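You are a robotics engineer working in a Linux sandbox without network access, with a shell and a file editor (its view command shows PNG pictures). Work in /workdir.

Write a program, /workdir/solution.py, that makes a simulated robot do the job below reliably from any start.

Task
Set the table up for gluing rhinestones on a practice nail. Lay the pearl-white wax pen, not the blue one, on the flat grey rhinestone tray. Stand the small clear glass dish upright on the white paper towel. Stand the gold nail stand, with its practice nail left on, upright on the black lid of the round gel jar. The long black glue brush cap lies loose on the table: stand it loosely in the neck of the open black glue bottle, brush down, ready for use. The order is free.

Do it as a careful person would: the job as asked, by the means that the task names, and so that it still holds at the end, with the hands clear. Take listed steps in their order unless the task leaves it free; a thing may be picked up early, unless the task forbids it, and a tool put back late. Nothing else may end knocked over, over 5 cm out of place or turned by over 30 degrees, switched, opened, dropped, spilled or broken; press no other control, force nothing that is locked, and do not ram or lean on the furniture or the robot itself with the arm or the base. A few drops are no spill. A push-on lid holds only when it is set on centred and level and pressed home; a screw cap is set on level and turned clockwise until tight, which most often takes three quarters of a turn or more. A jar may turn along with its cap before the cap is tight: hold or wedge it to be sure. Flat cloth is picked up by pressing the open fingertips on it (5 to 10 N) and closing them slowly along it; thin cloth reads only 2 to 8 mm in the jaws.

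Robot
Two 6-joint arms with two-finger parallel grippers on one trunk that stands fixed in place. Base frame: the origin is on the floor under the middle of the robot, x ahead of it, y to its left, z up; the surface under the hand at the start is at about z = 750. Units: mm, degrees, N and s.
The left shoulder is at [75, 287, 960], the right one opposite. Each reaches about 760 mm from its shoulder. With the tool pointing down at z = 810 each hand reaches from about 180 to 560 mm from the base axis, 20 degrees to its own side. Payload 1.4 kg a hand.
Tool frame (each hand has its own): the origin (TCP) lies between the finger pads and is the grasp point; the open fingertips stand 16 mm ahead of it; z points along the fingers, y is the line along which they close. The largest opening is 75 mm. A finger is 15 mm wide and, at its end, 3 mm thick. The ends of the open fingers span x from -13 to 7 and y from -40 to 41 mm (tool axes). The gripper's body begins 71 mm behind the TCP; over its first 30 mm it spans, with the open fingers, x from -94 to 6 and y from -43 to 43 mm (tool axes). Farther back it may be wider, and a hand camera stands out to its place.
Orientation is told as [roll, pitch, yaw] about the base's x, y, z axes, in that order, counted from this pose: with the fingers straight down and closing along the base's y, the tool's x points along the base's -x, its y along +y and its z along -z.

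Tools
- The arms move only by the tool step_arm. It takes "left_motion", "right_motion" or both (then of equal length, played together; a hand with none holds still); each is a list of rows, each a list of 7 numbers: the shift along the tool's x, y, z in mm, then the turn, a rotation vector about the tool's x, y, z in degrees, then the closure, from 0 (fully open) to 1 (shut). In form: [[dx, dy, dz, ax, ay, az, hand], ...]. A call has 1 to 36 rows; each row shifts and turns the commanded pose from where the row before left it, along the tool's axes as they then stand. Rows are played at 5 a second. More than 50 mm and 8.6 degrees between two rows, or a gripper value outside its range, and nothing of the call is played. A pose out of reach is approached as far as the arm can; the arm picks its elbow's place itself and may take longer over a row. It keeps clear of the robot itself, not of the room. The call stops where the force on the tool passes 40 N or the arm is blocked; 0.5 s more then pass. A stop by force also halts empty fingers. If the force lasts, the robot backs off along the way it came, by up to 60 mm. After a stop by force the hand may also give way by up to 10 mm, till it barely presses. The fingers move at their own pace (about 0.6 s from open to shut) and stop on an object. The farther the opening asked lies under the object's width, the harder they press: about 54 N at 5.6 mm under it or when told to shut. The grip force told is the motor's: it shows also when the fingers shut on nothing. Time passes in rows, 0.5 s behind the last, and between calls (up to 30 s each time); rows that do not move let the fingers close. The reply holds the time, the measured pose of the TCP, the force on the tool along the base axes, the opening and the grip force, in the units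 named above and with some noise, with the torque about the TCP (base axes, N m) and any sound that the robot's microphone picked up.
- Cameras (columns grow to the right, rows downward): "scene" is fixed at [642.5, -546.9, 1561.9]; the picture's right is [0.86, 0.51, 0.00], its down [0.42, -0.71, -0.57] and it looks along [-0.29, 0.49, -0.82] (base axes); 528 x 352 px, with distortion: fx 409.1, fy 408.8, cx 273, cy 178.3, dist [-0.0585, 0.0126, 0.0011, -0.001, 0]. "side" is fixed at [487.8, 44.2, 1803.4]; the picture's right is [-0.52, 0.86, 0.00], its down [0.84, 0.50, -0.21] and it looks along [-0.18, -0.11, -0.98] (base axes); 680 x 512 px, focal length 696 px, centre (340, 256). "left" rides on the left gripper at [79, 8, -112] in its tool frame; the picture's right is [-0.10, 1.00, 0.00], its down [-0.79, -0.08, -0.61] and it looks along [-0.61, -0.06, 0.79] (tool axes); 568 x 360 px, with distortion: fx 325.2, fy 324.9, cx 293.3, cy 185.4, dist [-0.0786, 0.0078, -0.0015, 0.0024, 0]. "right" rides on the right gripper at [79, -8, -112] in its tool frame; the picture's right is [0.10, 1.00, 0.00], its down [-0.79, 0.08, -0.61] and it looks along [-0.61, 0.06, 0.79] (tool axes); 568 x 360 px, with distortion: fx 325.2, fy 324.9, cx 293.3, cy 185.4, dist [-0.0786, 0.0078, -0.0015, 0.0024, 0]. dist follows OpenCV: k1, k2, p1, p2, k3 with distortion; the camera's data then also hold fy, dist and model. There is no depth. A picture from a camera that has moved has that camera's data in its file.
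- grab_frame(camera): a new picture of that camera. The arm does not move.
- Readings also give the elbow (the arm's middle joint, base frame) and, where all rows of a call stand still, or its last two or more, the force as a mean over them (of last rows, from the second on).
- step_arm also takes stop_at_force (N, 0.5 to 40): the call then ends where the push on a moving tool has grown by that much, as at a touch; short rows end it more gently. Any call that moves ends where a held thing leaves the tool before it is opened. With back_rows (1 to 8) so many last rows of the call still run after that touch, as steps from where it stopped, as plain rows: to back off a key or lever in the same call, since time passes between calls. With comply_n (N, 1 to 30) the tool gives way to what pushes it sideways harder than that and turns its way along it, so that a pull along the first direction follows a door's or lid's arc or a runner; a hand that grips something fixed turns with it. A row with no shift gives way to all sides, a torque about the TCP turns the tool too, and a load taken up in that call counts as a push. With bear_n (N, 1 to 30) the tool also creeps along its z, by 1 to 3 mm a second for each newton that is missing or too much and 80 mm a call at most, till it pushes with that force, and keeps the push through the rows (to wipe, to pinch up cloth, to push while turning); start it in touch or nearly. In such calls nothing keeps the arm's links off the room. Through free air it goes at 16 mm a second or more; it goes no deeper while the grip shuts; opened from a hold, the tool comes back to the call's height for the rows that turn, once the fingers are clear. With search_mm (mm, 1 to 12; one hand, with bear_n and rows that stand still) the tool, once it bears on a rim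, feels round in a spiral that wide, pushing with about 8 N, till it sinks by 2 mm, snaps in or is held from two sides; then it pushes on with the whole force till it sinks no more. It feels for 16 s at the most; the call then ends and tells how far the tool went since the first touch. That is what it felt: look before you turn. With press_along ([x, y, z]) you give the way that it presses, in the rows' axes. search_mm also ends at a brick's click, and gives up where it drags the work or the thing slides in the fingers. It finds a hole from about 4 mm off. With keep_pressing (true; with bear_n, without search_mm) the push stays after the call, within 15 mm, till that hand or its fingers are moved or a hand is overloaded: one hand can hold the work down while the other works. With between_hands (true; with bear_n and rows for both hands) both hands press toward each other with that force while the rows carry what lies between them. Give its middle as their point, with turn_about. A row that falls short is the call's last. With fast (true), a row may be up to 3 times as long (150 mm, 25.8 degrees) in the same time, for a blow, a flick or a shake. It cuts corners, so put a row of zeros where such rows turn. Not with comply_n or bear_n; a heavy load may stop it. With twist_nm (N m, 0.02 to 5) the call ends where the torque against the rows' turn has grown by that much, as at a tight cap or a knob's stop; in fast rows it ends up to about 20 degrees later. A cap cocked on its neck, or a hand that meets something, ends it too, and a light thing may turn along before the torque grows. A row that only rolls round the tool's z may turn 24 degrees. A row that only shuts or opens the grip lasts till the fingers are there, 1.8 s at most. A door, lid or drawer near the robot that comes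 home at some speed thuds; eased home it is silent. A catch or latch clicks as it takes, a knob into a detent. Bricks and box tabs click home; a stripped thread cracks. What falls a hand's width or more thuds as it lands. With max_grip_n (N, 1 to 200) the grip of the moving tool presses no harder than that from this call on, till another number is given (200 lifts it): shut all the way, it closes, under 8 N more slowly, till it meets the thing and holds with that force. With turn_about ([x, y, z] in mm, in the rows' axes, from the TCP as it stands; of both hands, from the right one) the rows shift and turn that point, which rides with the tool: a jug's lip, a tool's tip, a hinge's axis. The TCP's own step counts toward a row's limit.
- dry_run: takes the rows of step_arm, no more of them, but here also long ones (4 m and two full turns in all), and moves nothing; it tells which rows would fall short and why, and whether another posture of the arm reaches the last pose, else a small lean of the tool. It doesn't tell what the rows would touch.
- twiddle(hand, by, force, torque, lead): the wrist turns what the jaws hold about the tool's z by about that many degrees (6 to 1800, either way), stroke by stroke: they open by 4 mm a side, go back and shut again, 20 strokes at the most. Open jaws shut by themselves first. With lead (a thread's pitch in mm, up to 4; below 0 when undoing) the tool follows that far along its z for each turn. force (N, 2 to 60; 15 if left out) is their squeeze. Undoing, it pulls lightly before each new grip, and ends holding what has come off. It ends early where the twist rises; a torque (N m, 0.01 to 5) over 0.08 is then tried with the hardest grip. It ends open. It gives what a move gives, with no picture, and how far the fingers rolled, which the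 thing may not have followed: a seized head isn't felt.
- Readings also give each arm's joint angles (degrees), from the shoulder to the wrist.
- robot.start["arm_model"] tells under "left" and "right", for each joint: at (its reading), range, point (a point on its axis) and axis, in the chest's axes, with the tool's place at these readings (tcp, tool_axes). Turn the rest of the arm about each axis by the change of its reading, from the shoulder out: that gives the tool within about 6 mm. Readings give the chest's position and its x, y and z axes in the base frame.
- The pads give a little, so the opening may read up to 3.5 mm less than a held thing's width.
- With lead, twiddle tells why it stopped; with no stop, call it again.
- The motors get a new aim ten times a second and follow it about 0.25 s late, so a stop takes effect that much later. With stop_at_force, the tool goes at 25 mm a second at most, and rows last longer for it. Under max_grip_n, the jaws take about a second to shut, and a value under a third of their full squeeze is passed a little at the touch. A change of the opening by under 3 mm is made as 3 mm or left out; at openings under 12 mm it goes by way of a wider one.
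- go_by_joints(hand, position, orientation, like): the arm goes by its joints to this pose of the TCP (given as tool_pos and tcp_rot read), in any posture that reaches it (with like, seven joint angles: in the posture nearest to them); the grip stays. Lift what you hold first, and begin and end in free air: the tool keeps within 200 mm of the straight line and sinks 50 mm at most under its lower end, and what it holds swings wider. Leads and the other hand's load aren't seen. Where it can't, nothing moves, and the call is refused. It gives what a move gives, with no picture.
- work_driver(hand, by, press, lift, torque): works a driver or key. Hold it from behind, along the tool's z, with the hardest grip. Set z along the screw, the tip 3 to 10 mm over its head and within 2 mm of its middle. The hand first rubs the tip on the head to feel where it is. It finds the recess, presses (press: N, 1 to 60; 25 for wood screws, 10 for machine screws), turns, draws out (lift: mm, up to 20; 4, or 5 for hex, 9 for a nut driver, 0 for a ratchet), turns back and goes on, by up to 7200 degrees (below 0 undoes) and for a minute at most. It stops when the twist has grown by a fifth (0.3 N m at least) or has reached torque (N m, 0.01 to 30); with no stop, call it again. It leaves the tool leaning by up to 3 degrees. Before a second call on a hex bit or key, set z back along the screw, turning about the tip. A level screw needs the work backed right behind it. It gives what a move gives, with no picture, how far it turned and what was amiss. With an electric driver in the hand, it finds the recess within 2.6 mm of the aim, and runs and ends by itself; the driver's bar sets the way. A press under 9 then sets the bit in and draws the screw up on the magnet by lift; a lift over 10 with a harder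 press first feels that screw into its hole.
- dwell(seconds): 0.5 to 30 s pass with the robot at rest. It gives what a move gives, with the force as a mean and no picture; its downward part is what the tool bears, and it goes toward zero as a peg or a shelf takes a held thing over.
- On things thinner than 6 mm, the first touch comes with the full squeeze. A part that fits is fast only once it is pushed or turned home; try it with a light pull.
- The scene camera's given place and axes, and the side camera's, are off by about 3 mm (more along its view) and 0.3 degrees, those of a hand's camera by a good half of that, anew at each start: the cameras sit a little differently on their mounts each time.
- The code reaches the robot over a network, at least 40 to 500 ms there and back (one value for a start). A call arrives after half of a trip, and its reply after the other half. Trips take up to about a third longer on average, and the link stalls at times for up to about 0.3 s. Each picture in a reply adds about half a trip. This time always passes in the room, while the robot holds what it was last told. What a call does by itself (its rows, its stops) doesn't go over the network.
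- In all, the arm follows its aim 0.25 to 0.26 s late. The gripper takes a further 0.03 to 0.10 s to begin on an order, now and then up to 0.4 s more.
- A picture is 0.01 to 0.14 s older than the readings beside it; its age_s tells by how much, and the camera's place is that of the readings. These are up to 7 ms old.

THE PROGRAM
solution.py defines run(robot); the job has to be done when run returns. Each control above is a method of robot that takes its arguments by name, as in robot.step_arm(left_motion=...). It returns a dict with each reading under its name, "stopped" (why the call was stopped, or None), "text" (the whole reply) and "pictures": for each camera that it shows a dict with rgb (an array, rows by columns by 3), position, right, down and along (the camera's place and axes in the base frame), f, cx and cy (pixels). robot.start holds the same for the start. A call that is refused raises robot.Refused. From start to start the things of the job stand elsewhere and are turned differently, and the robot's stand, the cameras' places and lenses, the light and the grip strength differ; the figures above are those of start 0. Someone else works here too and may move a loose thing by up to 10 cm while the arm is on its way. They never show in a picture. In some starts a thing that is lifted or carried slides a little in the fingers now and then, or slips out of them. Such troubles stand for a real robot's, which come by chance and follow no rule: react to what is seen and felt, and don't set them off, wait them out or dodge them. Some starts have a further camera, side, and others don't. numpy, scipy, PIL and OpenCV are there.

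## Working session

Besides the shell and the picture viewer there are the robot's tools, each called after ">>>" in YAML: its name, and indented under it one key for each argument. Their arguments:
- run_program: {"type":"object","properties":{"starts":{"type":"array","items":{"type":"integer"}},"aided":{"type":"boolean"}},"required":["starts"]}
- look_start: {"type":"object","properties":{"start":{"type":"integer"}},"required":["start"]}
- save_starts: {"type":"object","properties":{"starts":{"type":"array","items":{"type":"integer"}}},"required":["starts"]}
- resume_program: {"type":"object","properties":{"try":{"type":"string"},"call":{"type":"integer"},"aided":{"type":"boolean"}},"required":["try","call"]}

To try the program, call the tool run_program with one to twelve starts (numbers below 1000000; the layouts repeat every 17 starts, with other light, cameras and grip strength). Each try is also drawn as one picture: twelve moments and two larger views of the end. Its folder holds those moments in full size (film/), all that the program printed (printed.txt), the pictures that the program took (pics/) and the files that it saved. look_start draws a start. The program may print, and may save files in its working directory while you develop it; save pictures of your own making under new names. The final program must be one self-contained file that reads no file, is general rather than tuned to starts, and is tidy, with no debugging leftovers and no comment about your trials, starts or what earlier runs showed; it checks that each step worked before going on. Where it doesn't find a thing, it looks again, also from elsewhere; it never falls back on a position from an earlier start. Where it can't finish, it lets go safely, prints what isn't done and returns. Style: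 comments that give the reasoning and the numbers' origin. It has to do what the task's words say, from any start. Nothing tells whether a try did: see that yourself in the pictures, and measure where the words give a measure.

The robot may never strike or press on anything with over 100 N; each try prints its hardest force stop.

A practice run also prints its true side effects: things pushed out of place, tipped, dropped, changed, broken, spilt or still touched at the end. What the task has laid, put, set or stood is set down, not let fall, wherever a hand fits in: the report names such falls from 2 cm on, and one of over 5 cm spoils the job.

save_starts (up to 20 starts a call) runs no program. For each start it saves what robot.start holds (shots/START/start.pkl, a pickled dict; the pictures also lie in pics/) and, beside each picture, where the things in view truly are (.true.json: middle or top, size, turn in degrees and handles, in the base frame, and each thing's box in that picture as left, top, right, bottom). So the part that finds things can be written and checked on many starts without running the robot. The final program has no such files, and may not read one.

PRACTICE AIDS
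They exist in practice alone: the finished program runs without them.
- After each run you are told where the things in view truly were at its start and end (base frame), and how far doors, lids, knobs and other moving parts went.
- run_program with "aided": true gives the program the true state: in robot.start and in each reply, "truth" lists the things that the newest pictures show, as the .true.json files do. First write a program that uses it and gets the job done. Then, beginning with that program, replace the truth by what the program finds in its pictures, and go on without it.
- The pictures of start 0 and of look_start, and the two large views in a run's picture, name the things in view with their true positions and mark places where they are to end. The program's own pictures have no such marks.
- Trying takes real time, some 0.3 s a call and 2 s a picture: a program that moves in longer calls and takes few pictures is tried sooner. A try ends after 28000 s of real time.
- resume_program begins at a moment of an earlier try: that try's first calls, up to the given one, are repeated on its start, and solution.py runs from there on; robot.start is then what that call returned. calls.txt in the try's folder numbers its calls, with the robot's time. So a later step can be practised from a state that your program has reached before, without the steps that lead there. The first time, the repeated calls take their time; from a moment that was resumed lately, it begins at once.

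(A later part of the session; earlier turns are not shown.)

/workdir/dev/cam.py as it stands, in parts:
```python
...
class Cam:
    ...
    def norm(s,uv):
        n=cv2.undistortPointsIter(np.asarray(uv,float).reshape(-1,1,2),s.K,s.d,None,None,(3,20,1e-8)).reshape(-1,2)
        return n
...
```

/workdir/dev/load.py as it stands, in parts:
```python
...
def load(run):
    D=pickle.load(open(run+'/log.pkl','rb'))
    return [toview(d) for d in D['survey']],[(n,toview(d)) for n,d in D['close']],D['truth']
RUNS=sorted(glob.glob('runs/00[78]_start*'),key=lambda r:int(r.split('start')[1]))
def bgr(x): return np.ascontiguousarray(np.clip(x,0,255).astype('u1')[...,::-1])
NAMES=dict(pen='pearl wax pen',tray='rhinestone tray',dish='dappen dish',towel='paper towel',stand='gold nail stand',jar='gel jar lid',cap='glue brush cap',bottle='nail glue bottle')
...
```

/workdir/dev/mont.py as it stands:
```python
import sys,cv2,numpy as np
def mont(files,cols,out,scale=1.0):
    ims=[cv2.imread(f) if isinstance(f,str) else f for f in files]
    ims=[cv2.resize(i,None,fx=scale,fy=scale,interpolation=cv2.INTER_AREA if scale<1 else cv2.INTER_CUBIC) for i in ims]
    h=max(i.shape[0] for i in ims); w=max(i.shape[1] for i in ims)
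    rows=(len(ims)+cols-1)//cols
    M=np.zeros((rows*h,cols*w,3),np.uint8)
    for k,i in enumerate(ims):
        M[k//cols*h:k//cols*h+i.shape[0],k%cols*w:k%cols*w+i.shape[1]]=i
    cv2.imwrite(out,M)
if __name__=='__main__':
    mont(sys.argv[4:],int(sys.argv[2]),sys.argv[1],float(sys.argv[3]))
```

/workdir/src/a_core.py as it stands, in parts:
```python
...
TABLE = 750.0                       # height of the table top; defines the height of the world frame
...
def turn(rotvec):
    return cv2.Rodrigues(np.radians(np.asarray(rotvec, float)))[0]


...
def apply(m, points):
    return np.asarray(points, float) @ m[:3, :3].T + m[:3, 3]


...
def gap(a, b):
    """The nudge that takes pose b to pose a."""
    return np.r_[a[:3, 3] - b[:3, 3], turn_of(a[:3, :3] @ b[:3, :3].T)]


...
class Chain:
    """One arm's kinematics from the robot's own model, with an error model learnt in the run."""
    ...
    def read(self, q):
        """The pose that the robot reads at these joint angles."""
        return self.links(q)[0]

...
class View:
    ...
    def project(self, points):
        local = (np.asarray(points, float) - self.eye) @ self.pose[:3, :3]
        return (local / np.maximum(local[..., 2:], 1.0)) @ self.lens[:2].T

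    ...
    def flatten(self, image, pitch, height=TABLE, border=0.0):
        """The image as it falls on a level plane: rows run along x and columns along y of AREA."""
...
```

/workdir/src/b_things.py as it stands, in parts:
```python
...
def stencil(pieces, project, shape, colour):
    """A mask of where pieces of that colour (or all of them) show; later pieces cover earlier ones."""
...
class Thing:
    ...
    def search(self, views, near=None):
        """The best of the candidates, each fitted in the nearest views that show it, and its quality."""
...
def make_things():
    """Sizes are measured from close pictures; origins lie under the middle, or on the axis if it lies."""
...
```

```bash
cd /workdir; cat > dev/an12.py <<'E'
import pickle,numpy as np,cv2,sys,glob
def plot(series,w=600,h=200,title=''):
    im=np.full((h,w,3),255,np.uint8); al=np.concatenate(series); lo,hi=al.min(),al.max()
    for s,c in zip(series,[(200,0,0),(0,0,220),(0,150,0)]):
        p=np.c_[np.linspace(5,w-5,len(s)),h-5-(s-lo)/(hi-lo)*(h-10)].astype(np.int32)
        cv2.polylines(im,[p],False,c,1,cv2.LINE_AA)
    cv2.putText(im,f"{title} {lo:.2f}..{hi:.2f}",(5,15),0,0.5,(0,0,0)); return im
if __name__=='__main__':
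    from mont import mont
    D=[np.array(pickle.load(open(r+'/log.pkl','rb'))['data']) for r in sorted(glob.glob('/workdir/runs/009_*'))]
    mont([plot([d[:,0,j],d[:,1,j]],title=f'j{j+1}') for j in range(6) for d in D],2,'/workdir/v/a.png')
E
cd dev; python an12.py
```

```text
(no output)
```

View /workdir/v/a.png

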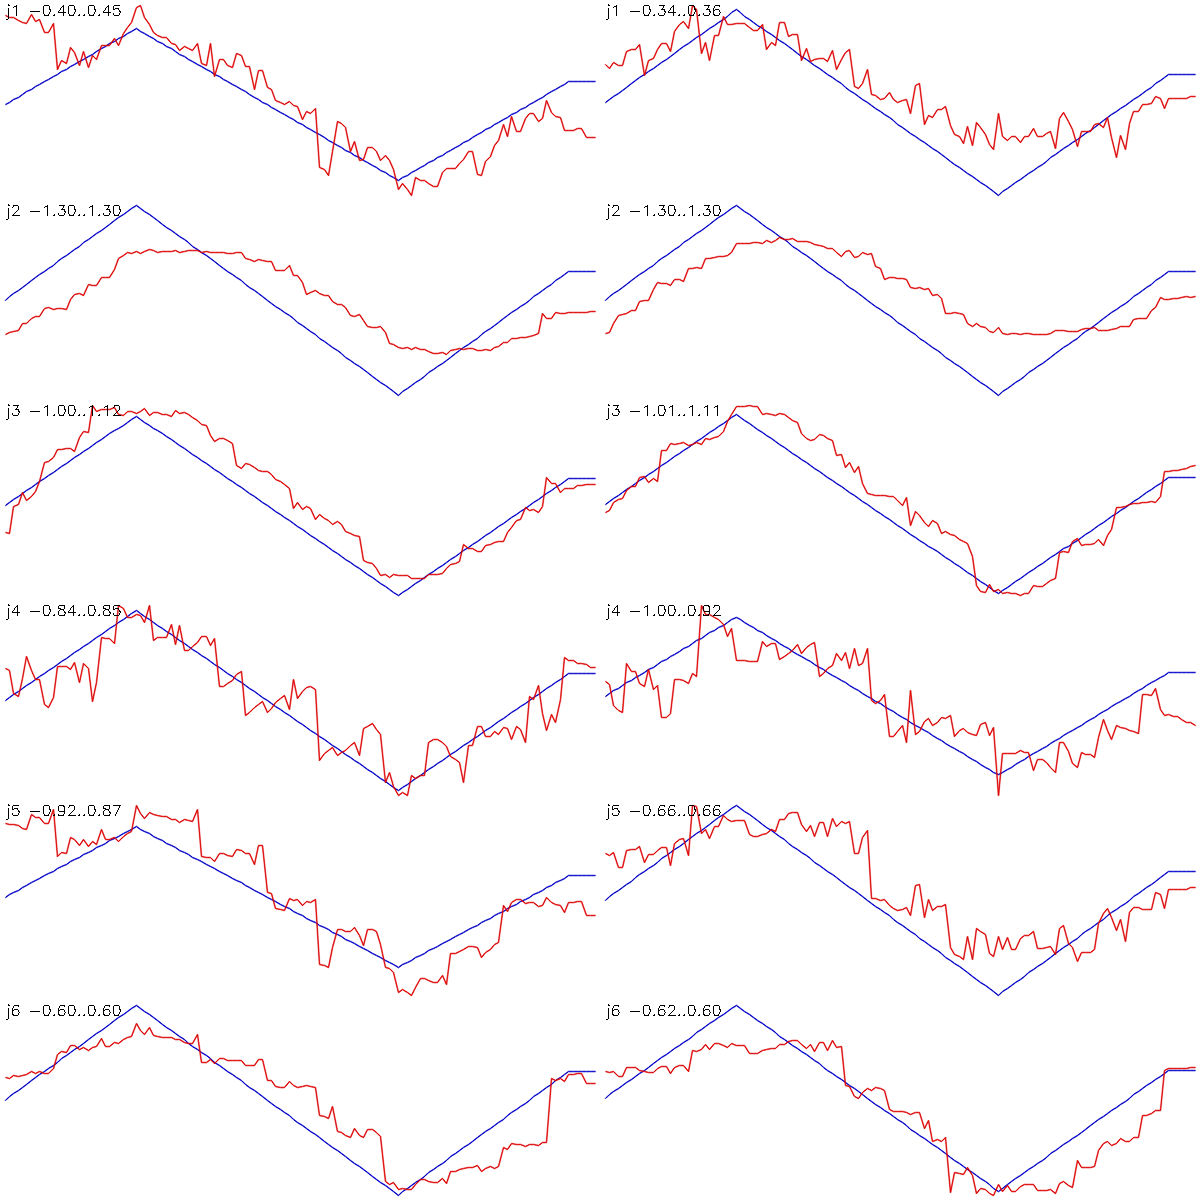

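```bash
cd /workdir; cat > dev/an13.py <<'E'
exec(open('/workdir/dev/load.py').read())
from an12 import plot
ims=[]
out=[]
for r in sorted(glob.glob('/workdir/runs/009_*')):
    D=pickle.load(open(r+'/log.pkl','rb')); ch=Chain(D['start'],'right'); d=np.array(D['data'])
    a0=np.array([31.05,7.93,135.21,-28.51,95.28,3.12]); m0=ch.read(a0); R=turn([0,0,25])
    f=lambda q:np.r_[R.T@gap(ch.read(a0+q),m0)[:3],R.T@gap(ch.read(a0+q),m0)[3:]]
    out.append((np.array([f(x) for x in d[:,0]]),np.array([f(x) for x in d[:,1]])))
    print(D['log'][20][2]['text'])
mont([plot([o[0][:,j],o[1][:,j]],title='rad tan z roll pitch yaw'.split()[j]) for j in range(6) for o in out],2,'v/a.png')
E
python dev/an13.py
```

```text
clock: 28.7
left_tool_pos: [250.4, 330.3, 949.7]
left_tcp_rot: [0.6, 0.4, 10.1]
left_ft_force: [0.4, 0.0, 1.4]
left_mean force: [0.53, -0.44, 1.17]
left_ft_torque: [-0.02, 0.02, 0.02]
left_width: 75.0
left_grasp_force: 0.0
left_joint angles: [-8.9, -6.8, 0.0, 118.0, 69.3, 90.5, 1.2]
left_elbow: [49.0, 297.8, 1221.9]
right_tool_pos: [448.5, -80.6, 914.4]
right_tcp_rot: [1.3, -64.3, 23.4]
right_ft_force: [-0.5, -0.3, 0.5]
right_mean force: [-0.24, -0.21, 1.61]
right_ft_torque: [0.01, 0.02, 0.0]
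right_width: 75.0
right_grasp_force: 0.0
right_joint angles: [31.3, 8.0, 0.0, 136.0, -28.3, 95.8, 3.4]
right_elbow: [108.9, -269.9, 1220.8]
right joints allow a turn about the tool's z of: [110.0, -120.0]
chest position: [0.1, -0.1, 960.0]
chest axes: [[1.0, 0.0, 0.0], [0.0, 1.0, 0.0], [0.0, 0.0, 1.0]]
clock: 30.0
left_tool_pos: [251.3, 329.4, 948.1]
left_tcp_rot: [0.2, 0.7, 10.2]
left_ft_force: [0.8, 0.2, 0.0]
left_mean force: [1.0, -0.17, 0.21]
left_ft_torque: [-0.02, -0.02, 0.01]
left_width: 75.1
left_grasp_force: 0.0
left_joint angles: [-8.9, -6.4, 0.0, 118.0, 69.1, 90.2, 1.3]
left_elbow: [51.0, 298.9, 1221.9]
right_tool_pos: [449.0, -79.5, 914.4]
right_tcp_rot: [1.2, -64.4, 23.7]
right_ft_force: [-0.9, -0.9, 1.3]
right_mean force: [-1.25, -0.91, 1.24]
right_ft_torque: [0.02, 0.01, 0.05]
right_width: 75.1
right_grasp_force: 0.1
right_joint angles: [31.3, 8.2, 0.0, 135.8, -28.3, 95.6, 3.3]
right_elbow: [109.0, -270.1, 1221.0]
right joints allow a turn about the tool's z of: [110.0, -120.0]
chest position: [0.2, 0.1, 960.0]
chest axes: [[1.0, 0.0, 0.0], [0.0, 1.0, 0.0], [0.0, 0.0, 1.0]]
```

View /workdir/v/a.png

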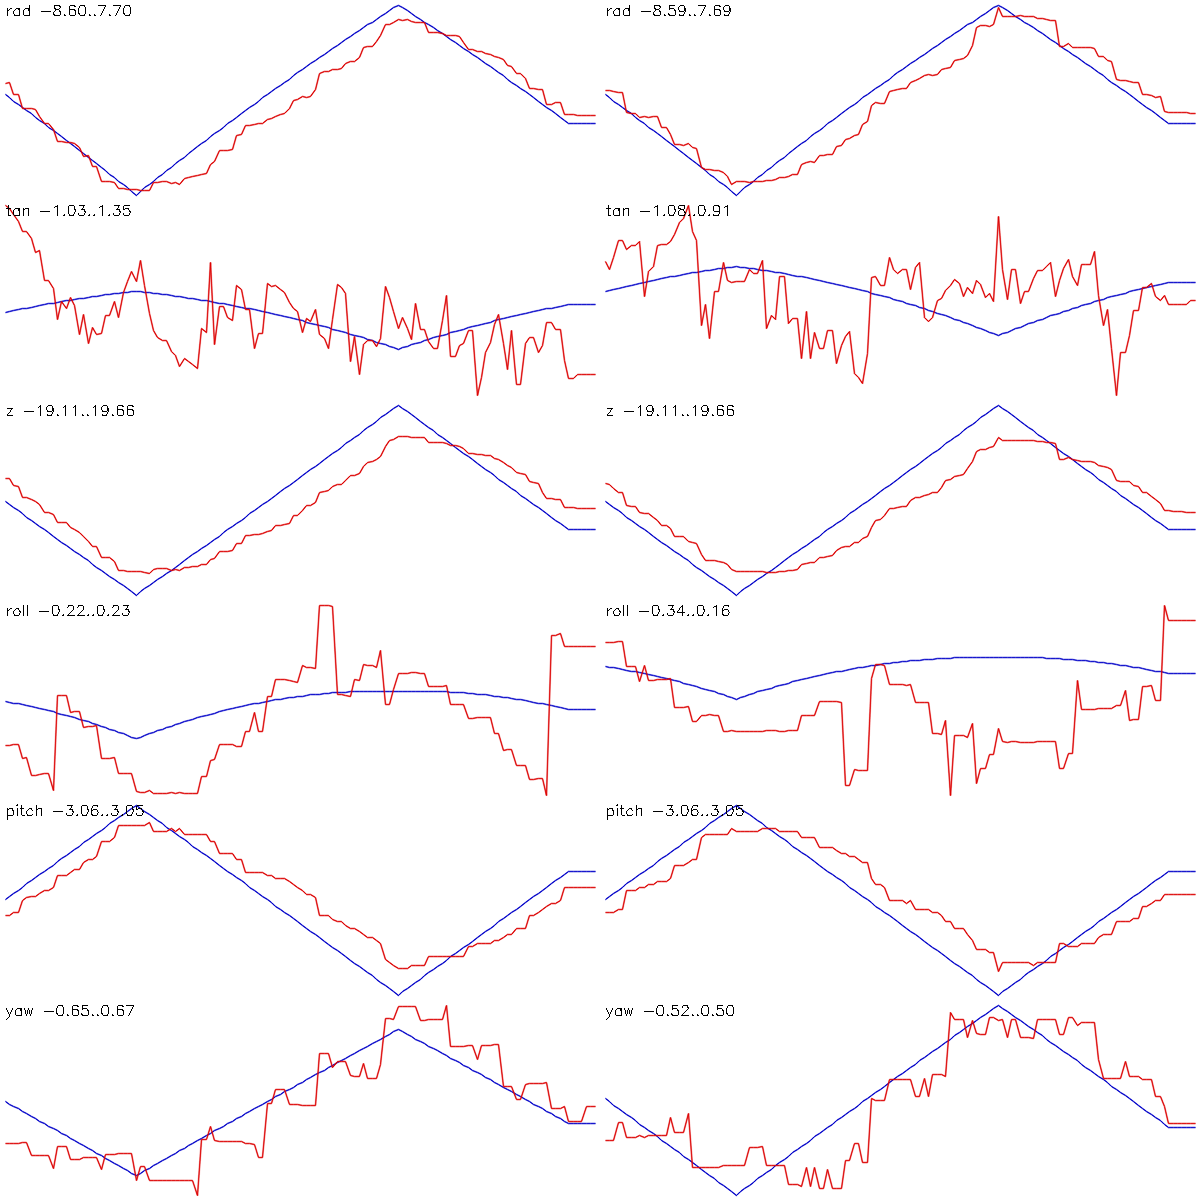

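```bash
cd /workdir; cat > dev/mkposes.py <<'E'
exec(open('/workdir/dev/load.py').read())
from multiprocessing import Pool
cv2.setNumThreads(1)
def one(run):
    S,C,T=load(run)
    return run,{t.name:t.search(S)[0] for t in make_things()}
if __name__=='__main__':
    R=dict(Pool(2).map(one,RUNS)); pickle.dump(R,open('dev/poses.pkl','wb'))
    for run,P in R.items():
        T=pickle.load(open(run+'/log.pkl','rb'))['truth']
        print(run[-2:],[f"{n} {np.linalg.norm(p[:2,3]-T[NAMES[n]]['centre'][:2]):.0f} {q:.2f}" for n,(p,q) in P.items()])
E
timeout 570 python dev/mkposes.py
```

```text
17 ['pen 7 0.61', 'tray 4 0.77', 'dish 5 0.58', 'towel 5 0.80', 'stand 6 0.75', 'jar 5 0.51', 'cap 5 0.51', 'bottle 4 0.77']
18 ['pen 3 0.58', 'tray 3 0.79', 'dish 4 0.43', 'towel 6 0.76', 'stand 3 0.70', 'jar 3 0.50', 'cap 4 0.58', 'bottle 3 0.74']
19 ['pen 2 0.62', 'tray 2 0.75', 'dish 3 0.46', 'towel 5 0.75', 'stand 2 0.67', 'jar 3 0.59', 'cap 3 0.57', 'bottle 1 0.77']
20 ['pen 4 0.72', 'tray 4 0.75', 'dish 4 0.57', 'towel 6 0.72', 'stand 5 0.71', 'jar 5 0.62', 'cap 4 0.54', 'bottle 4 0.77']
21 ['pen 4 0.61', 'tray 3 0.75', 'dish 3 0.52', 'towel 2 0.68', 'stand 2 0.71', 'jar 2 0.50', 'cap 2 0.50', 'bottle 2 0.75']
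22 ['pen 4 0.72', 'tray 3 0.78', 'dish 3 0.39', 'towel 2 0.74', 'stand 3 0.76', 'jar 3 0.63', 'cap 1 0.63', 'bottle 1 0.78']
23 ['pen 4 0.63', 'tray 3 0.78', 'dish 2 0.45', 'towel 2 0.77', 'stand 3 0.64', 'jar 2 0.60', 'cap 3 0.56', 'bottle 3 0.76']
24 ['pen 2 0.71', 'tray 3 0.77', 'dish 3 0.47', 'towel 5 0.76', 'stand 2 0.67', 'jar 3 0.61', 'cap 3 0.55', 'bottle 3 0.76']
25 ['pen 3 0.69', 'tray 1 0.76', 'dish 1 0.44', 'towel 4 0.75', 'stand 4 0.66', 'jar 3 0.50', 'cap 3 0.51', 'bottle 2 0.74']
26 ['pen 2 0.63', 'tray 1 0.69', 'dish 1 0.51', 'towel 4 0.64', 'stand 3 0.69', 'jar 4 0.50', 'cap 3 0.63', 'bottle 2 0.74']
27 ['pen 3 0.66', 'tray 2 0.75', 'dish 1 0.60', 'towel 3 0.74', 'stand 4 0.72', 'jar 3 0.58', 'cap 2 0.56', 'bottle 3 0.77']
28 ['pen 8 0.58', 'tray 8 0.71', 'dish 8 0.44', 'towel 4 0.76', 'stand 7 0.78', 'jar 5 0.41', 'cap 6 0.64', 'bottle 6 0.77']
29 ['pen 5 0.56', 'tray 6 0.74', 'dish 5 0.44', 'towel 7 0.61', 'stand 6 0.69', 'jar 6 0.63', 'cap 6 0.56', 'bottle 5 0.74']
30 ['pen 8 0.65', 'tray 6 0.75', 'dish 6 0.41', 'towel 6 0.70', 'stand 7 0.67', 'jar 7 0.62', 'cap 6 0.55', 'bottle 6 0.75']
31 ['pen 4 0.66', 'tray 5 0.72', 'dish 6 0.32', 'towel 5 0.68', 'stand 6 0.70', 'jar 5 0.60', 'cap 5 0.57', 'bottle 5 0.76']
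32 ['pen 4 0.75', 'tray 4 0.76', 'dish 2 0.54', 'towel 3 0.74', 'stand 3 0.78', 'jar 3 0.58', 'cap 3 0.63', 'bottle 3 0.73']
33 ['pen 2 0.57', 'tray 1 0.76', 'dish 2 0.42', 'towel 4 0.76', 'stand 1 0.73', 'jar 1 0.61', 'cap 1 0.56', 'bottle 1 0.74']
```

```bash
cd /workdir; cat > dev/t_room.py <<'E'
exec(open('/workdir/dev/load.py').read())
POS=pickle.load(open('dev/poses.pkl','rb'))
def heights(views, things, pitch=4.0):
    masks=[]
    for view in views:
        known=view.clear.copy()
        for t in things:
            m=stencil(t.pieces,lambda p:view.project(apply(t.pose,p)),known.shape,'all')
            known&=cv2.dilate(m,np.ones((9,9)))==0
        masks.append(np.where(known,view.wood(),np.nan).astype(np.float32))
    standing,H=True,0; top=0
    for h in np.arange(2,92,6):
        flat=np.array([v.flatten(m,pitch,TABLE+h,np.nan) for v,m in zip(views,masks)])
        wood,seen=(flat>0.9).sum(0),np.isfinite(flat).sum(0)
        occ=(wood<=seen/8)&(seen>=2)
        if h==2: table=(wood>=2)
        standing=standing&occ; H=H+6*standing; top=np.where(occ,h,top)
    return H,top,table
ims=[]
for run in [r for r in RUNS if r[-2:] in sys.argv[1:]]:
    S,C,T=load(run); th=make_things()
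    for t in th: t.pose=POS[run][t.name][0]
    t0=time.time(); H,top,table=heights(S,th); print(time.time()-t0)
    tot=0;w=1e-3
    for v in S:
        f=v.flatten(np.where(v.clear[...,None],v.rgb,np.nan).astype('f4'),4/2.5,TABLE,np.nan); k=np.isfinite(f); tot=tot+np.nan_to_num(f); w=w+k
    ims.append(bgr(tot/w))
    for a in (H,top):
        ims.append(cv2.resize(cv2.applyColorMap((a*2.7).astype('u1'),cv2.COLORMAP_TURBO),None,fx=2.5,fy=2.5,interpolation=cv2.INTER_NEAREST))
n=len(ims)//3
mont([ims[3*j+i] for i in range(3) for j in range(n)],n,'v/a.png')
E
python dev/t_room.py 27 32
```

```text
0.6365697383880615
0.6322884559631348
```

View /workdir/v/a.png

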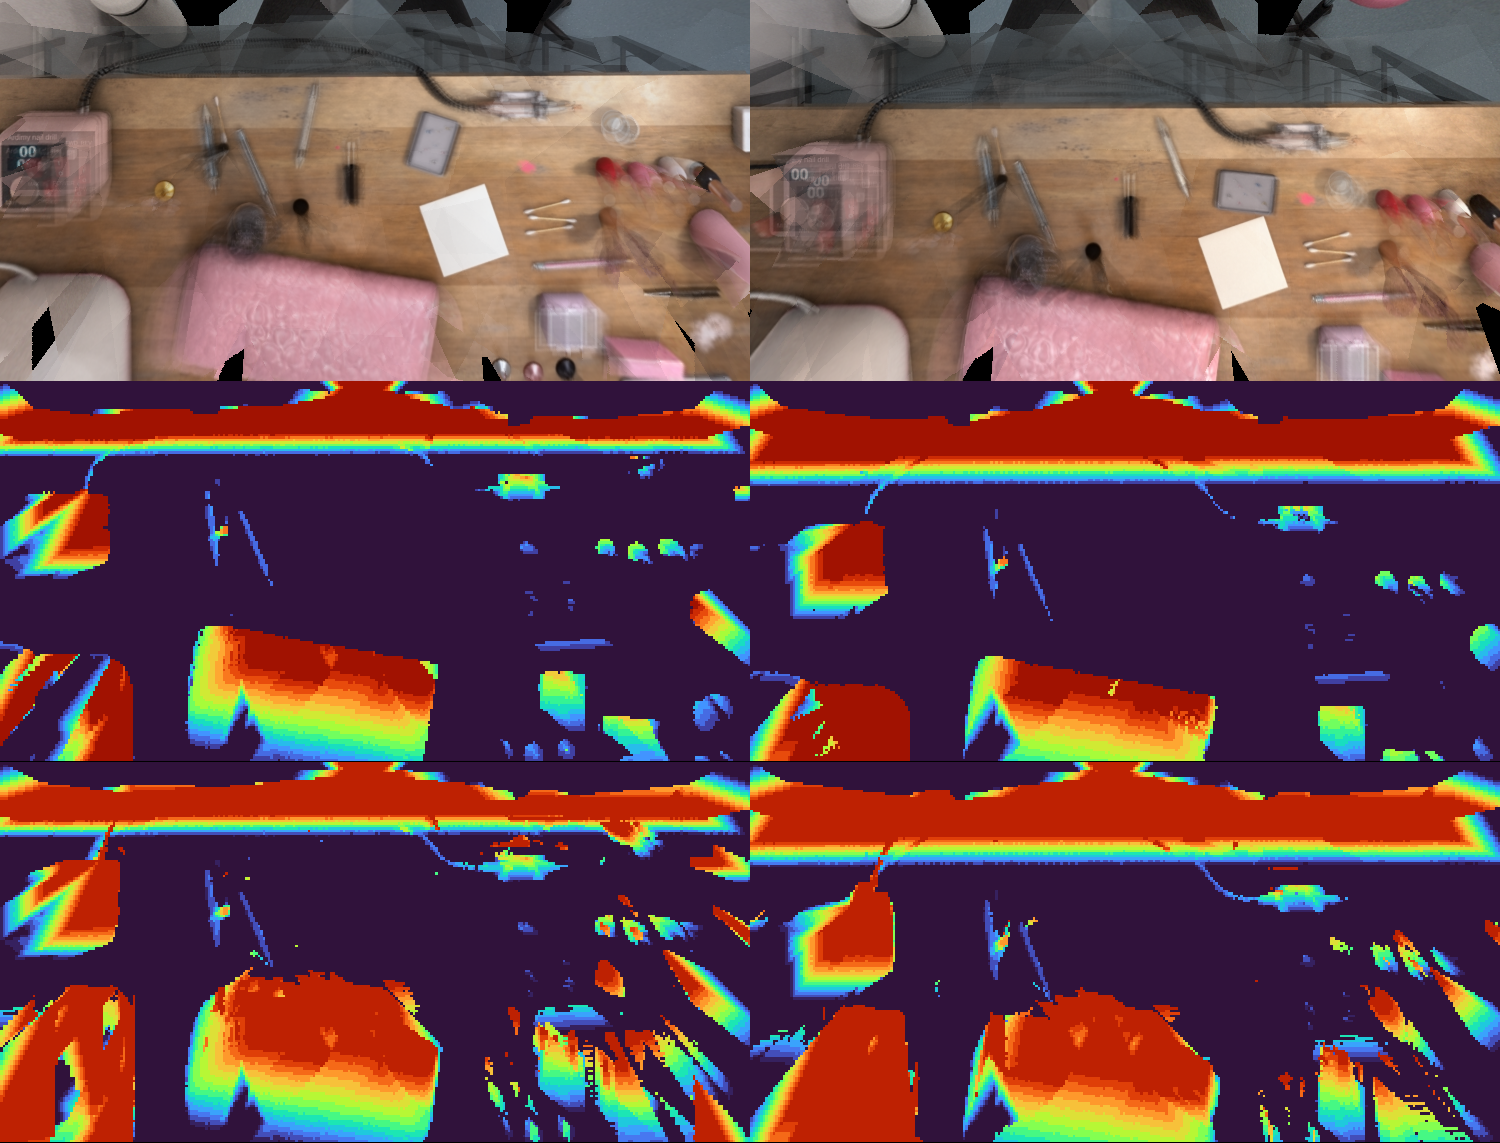

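```bash
cd /workdir; ls runs/009_start18/film runs/009_start19/film; python - <<'E'
import cv2,glob
f=sorted(glob.glob('/workdir/runs/009_start18/film/*')); print([(x[-20:],cv2.imread(x).shape) for x in f])
E
```

```text
runs/009_start18/film:
00_0s.png
01_12s.png
02_30s.png
03_42s.png
04_59s.png
05_71s.png
06_89s.png
07_101s.png
08_120s.png
09_134s.png
10_157s.png
11_167s.png

runs/009_start19/film:
00_0s.png
01_11s.png
02_29s.png
03_41s.png
04_59s.png
05_71s.png
06_90s.png
07_102s.png
08_121s.png
09_136s.png
10_161s.png
11_176s.png
[('art18/film/00_0s.png', (400, 640, 3)), ('rt18/film/01_12s.png', (400, 640, 3)), ('rt18/film/02_30s.png', (400, 640, 3)), ('rt18/film/03_42s.png', (400, 640, 3)), ('rt18/film/04_59s.png', (400, 640, 3)), ('rt18/film/05_71s.png', (400, 640, 3)), ('rt18/film/06_89s.png', (400, 640, 3)), ('t18/film/07_101s.png', (400, 640, 3)), ('t18/film/08_120s.png', (400, 640, 3)), ('t18/film/09_134s.png', (400, 640, 3)), ('t18/film/10_157s.png', (400, 640, 3)), ('t18/film/11_167s.png', (400, 640, 3))]
```

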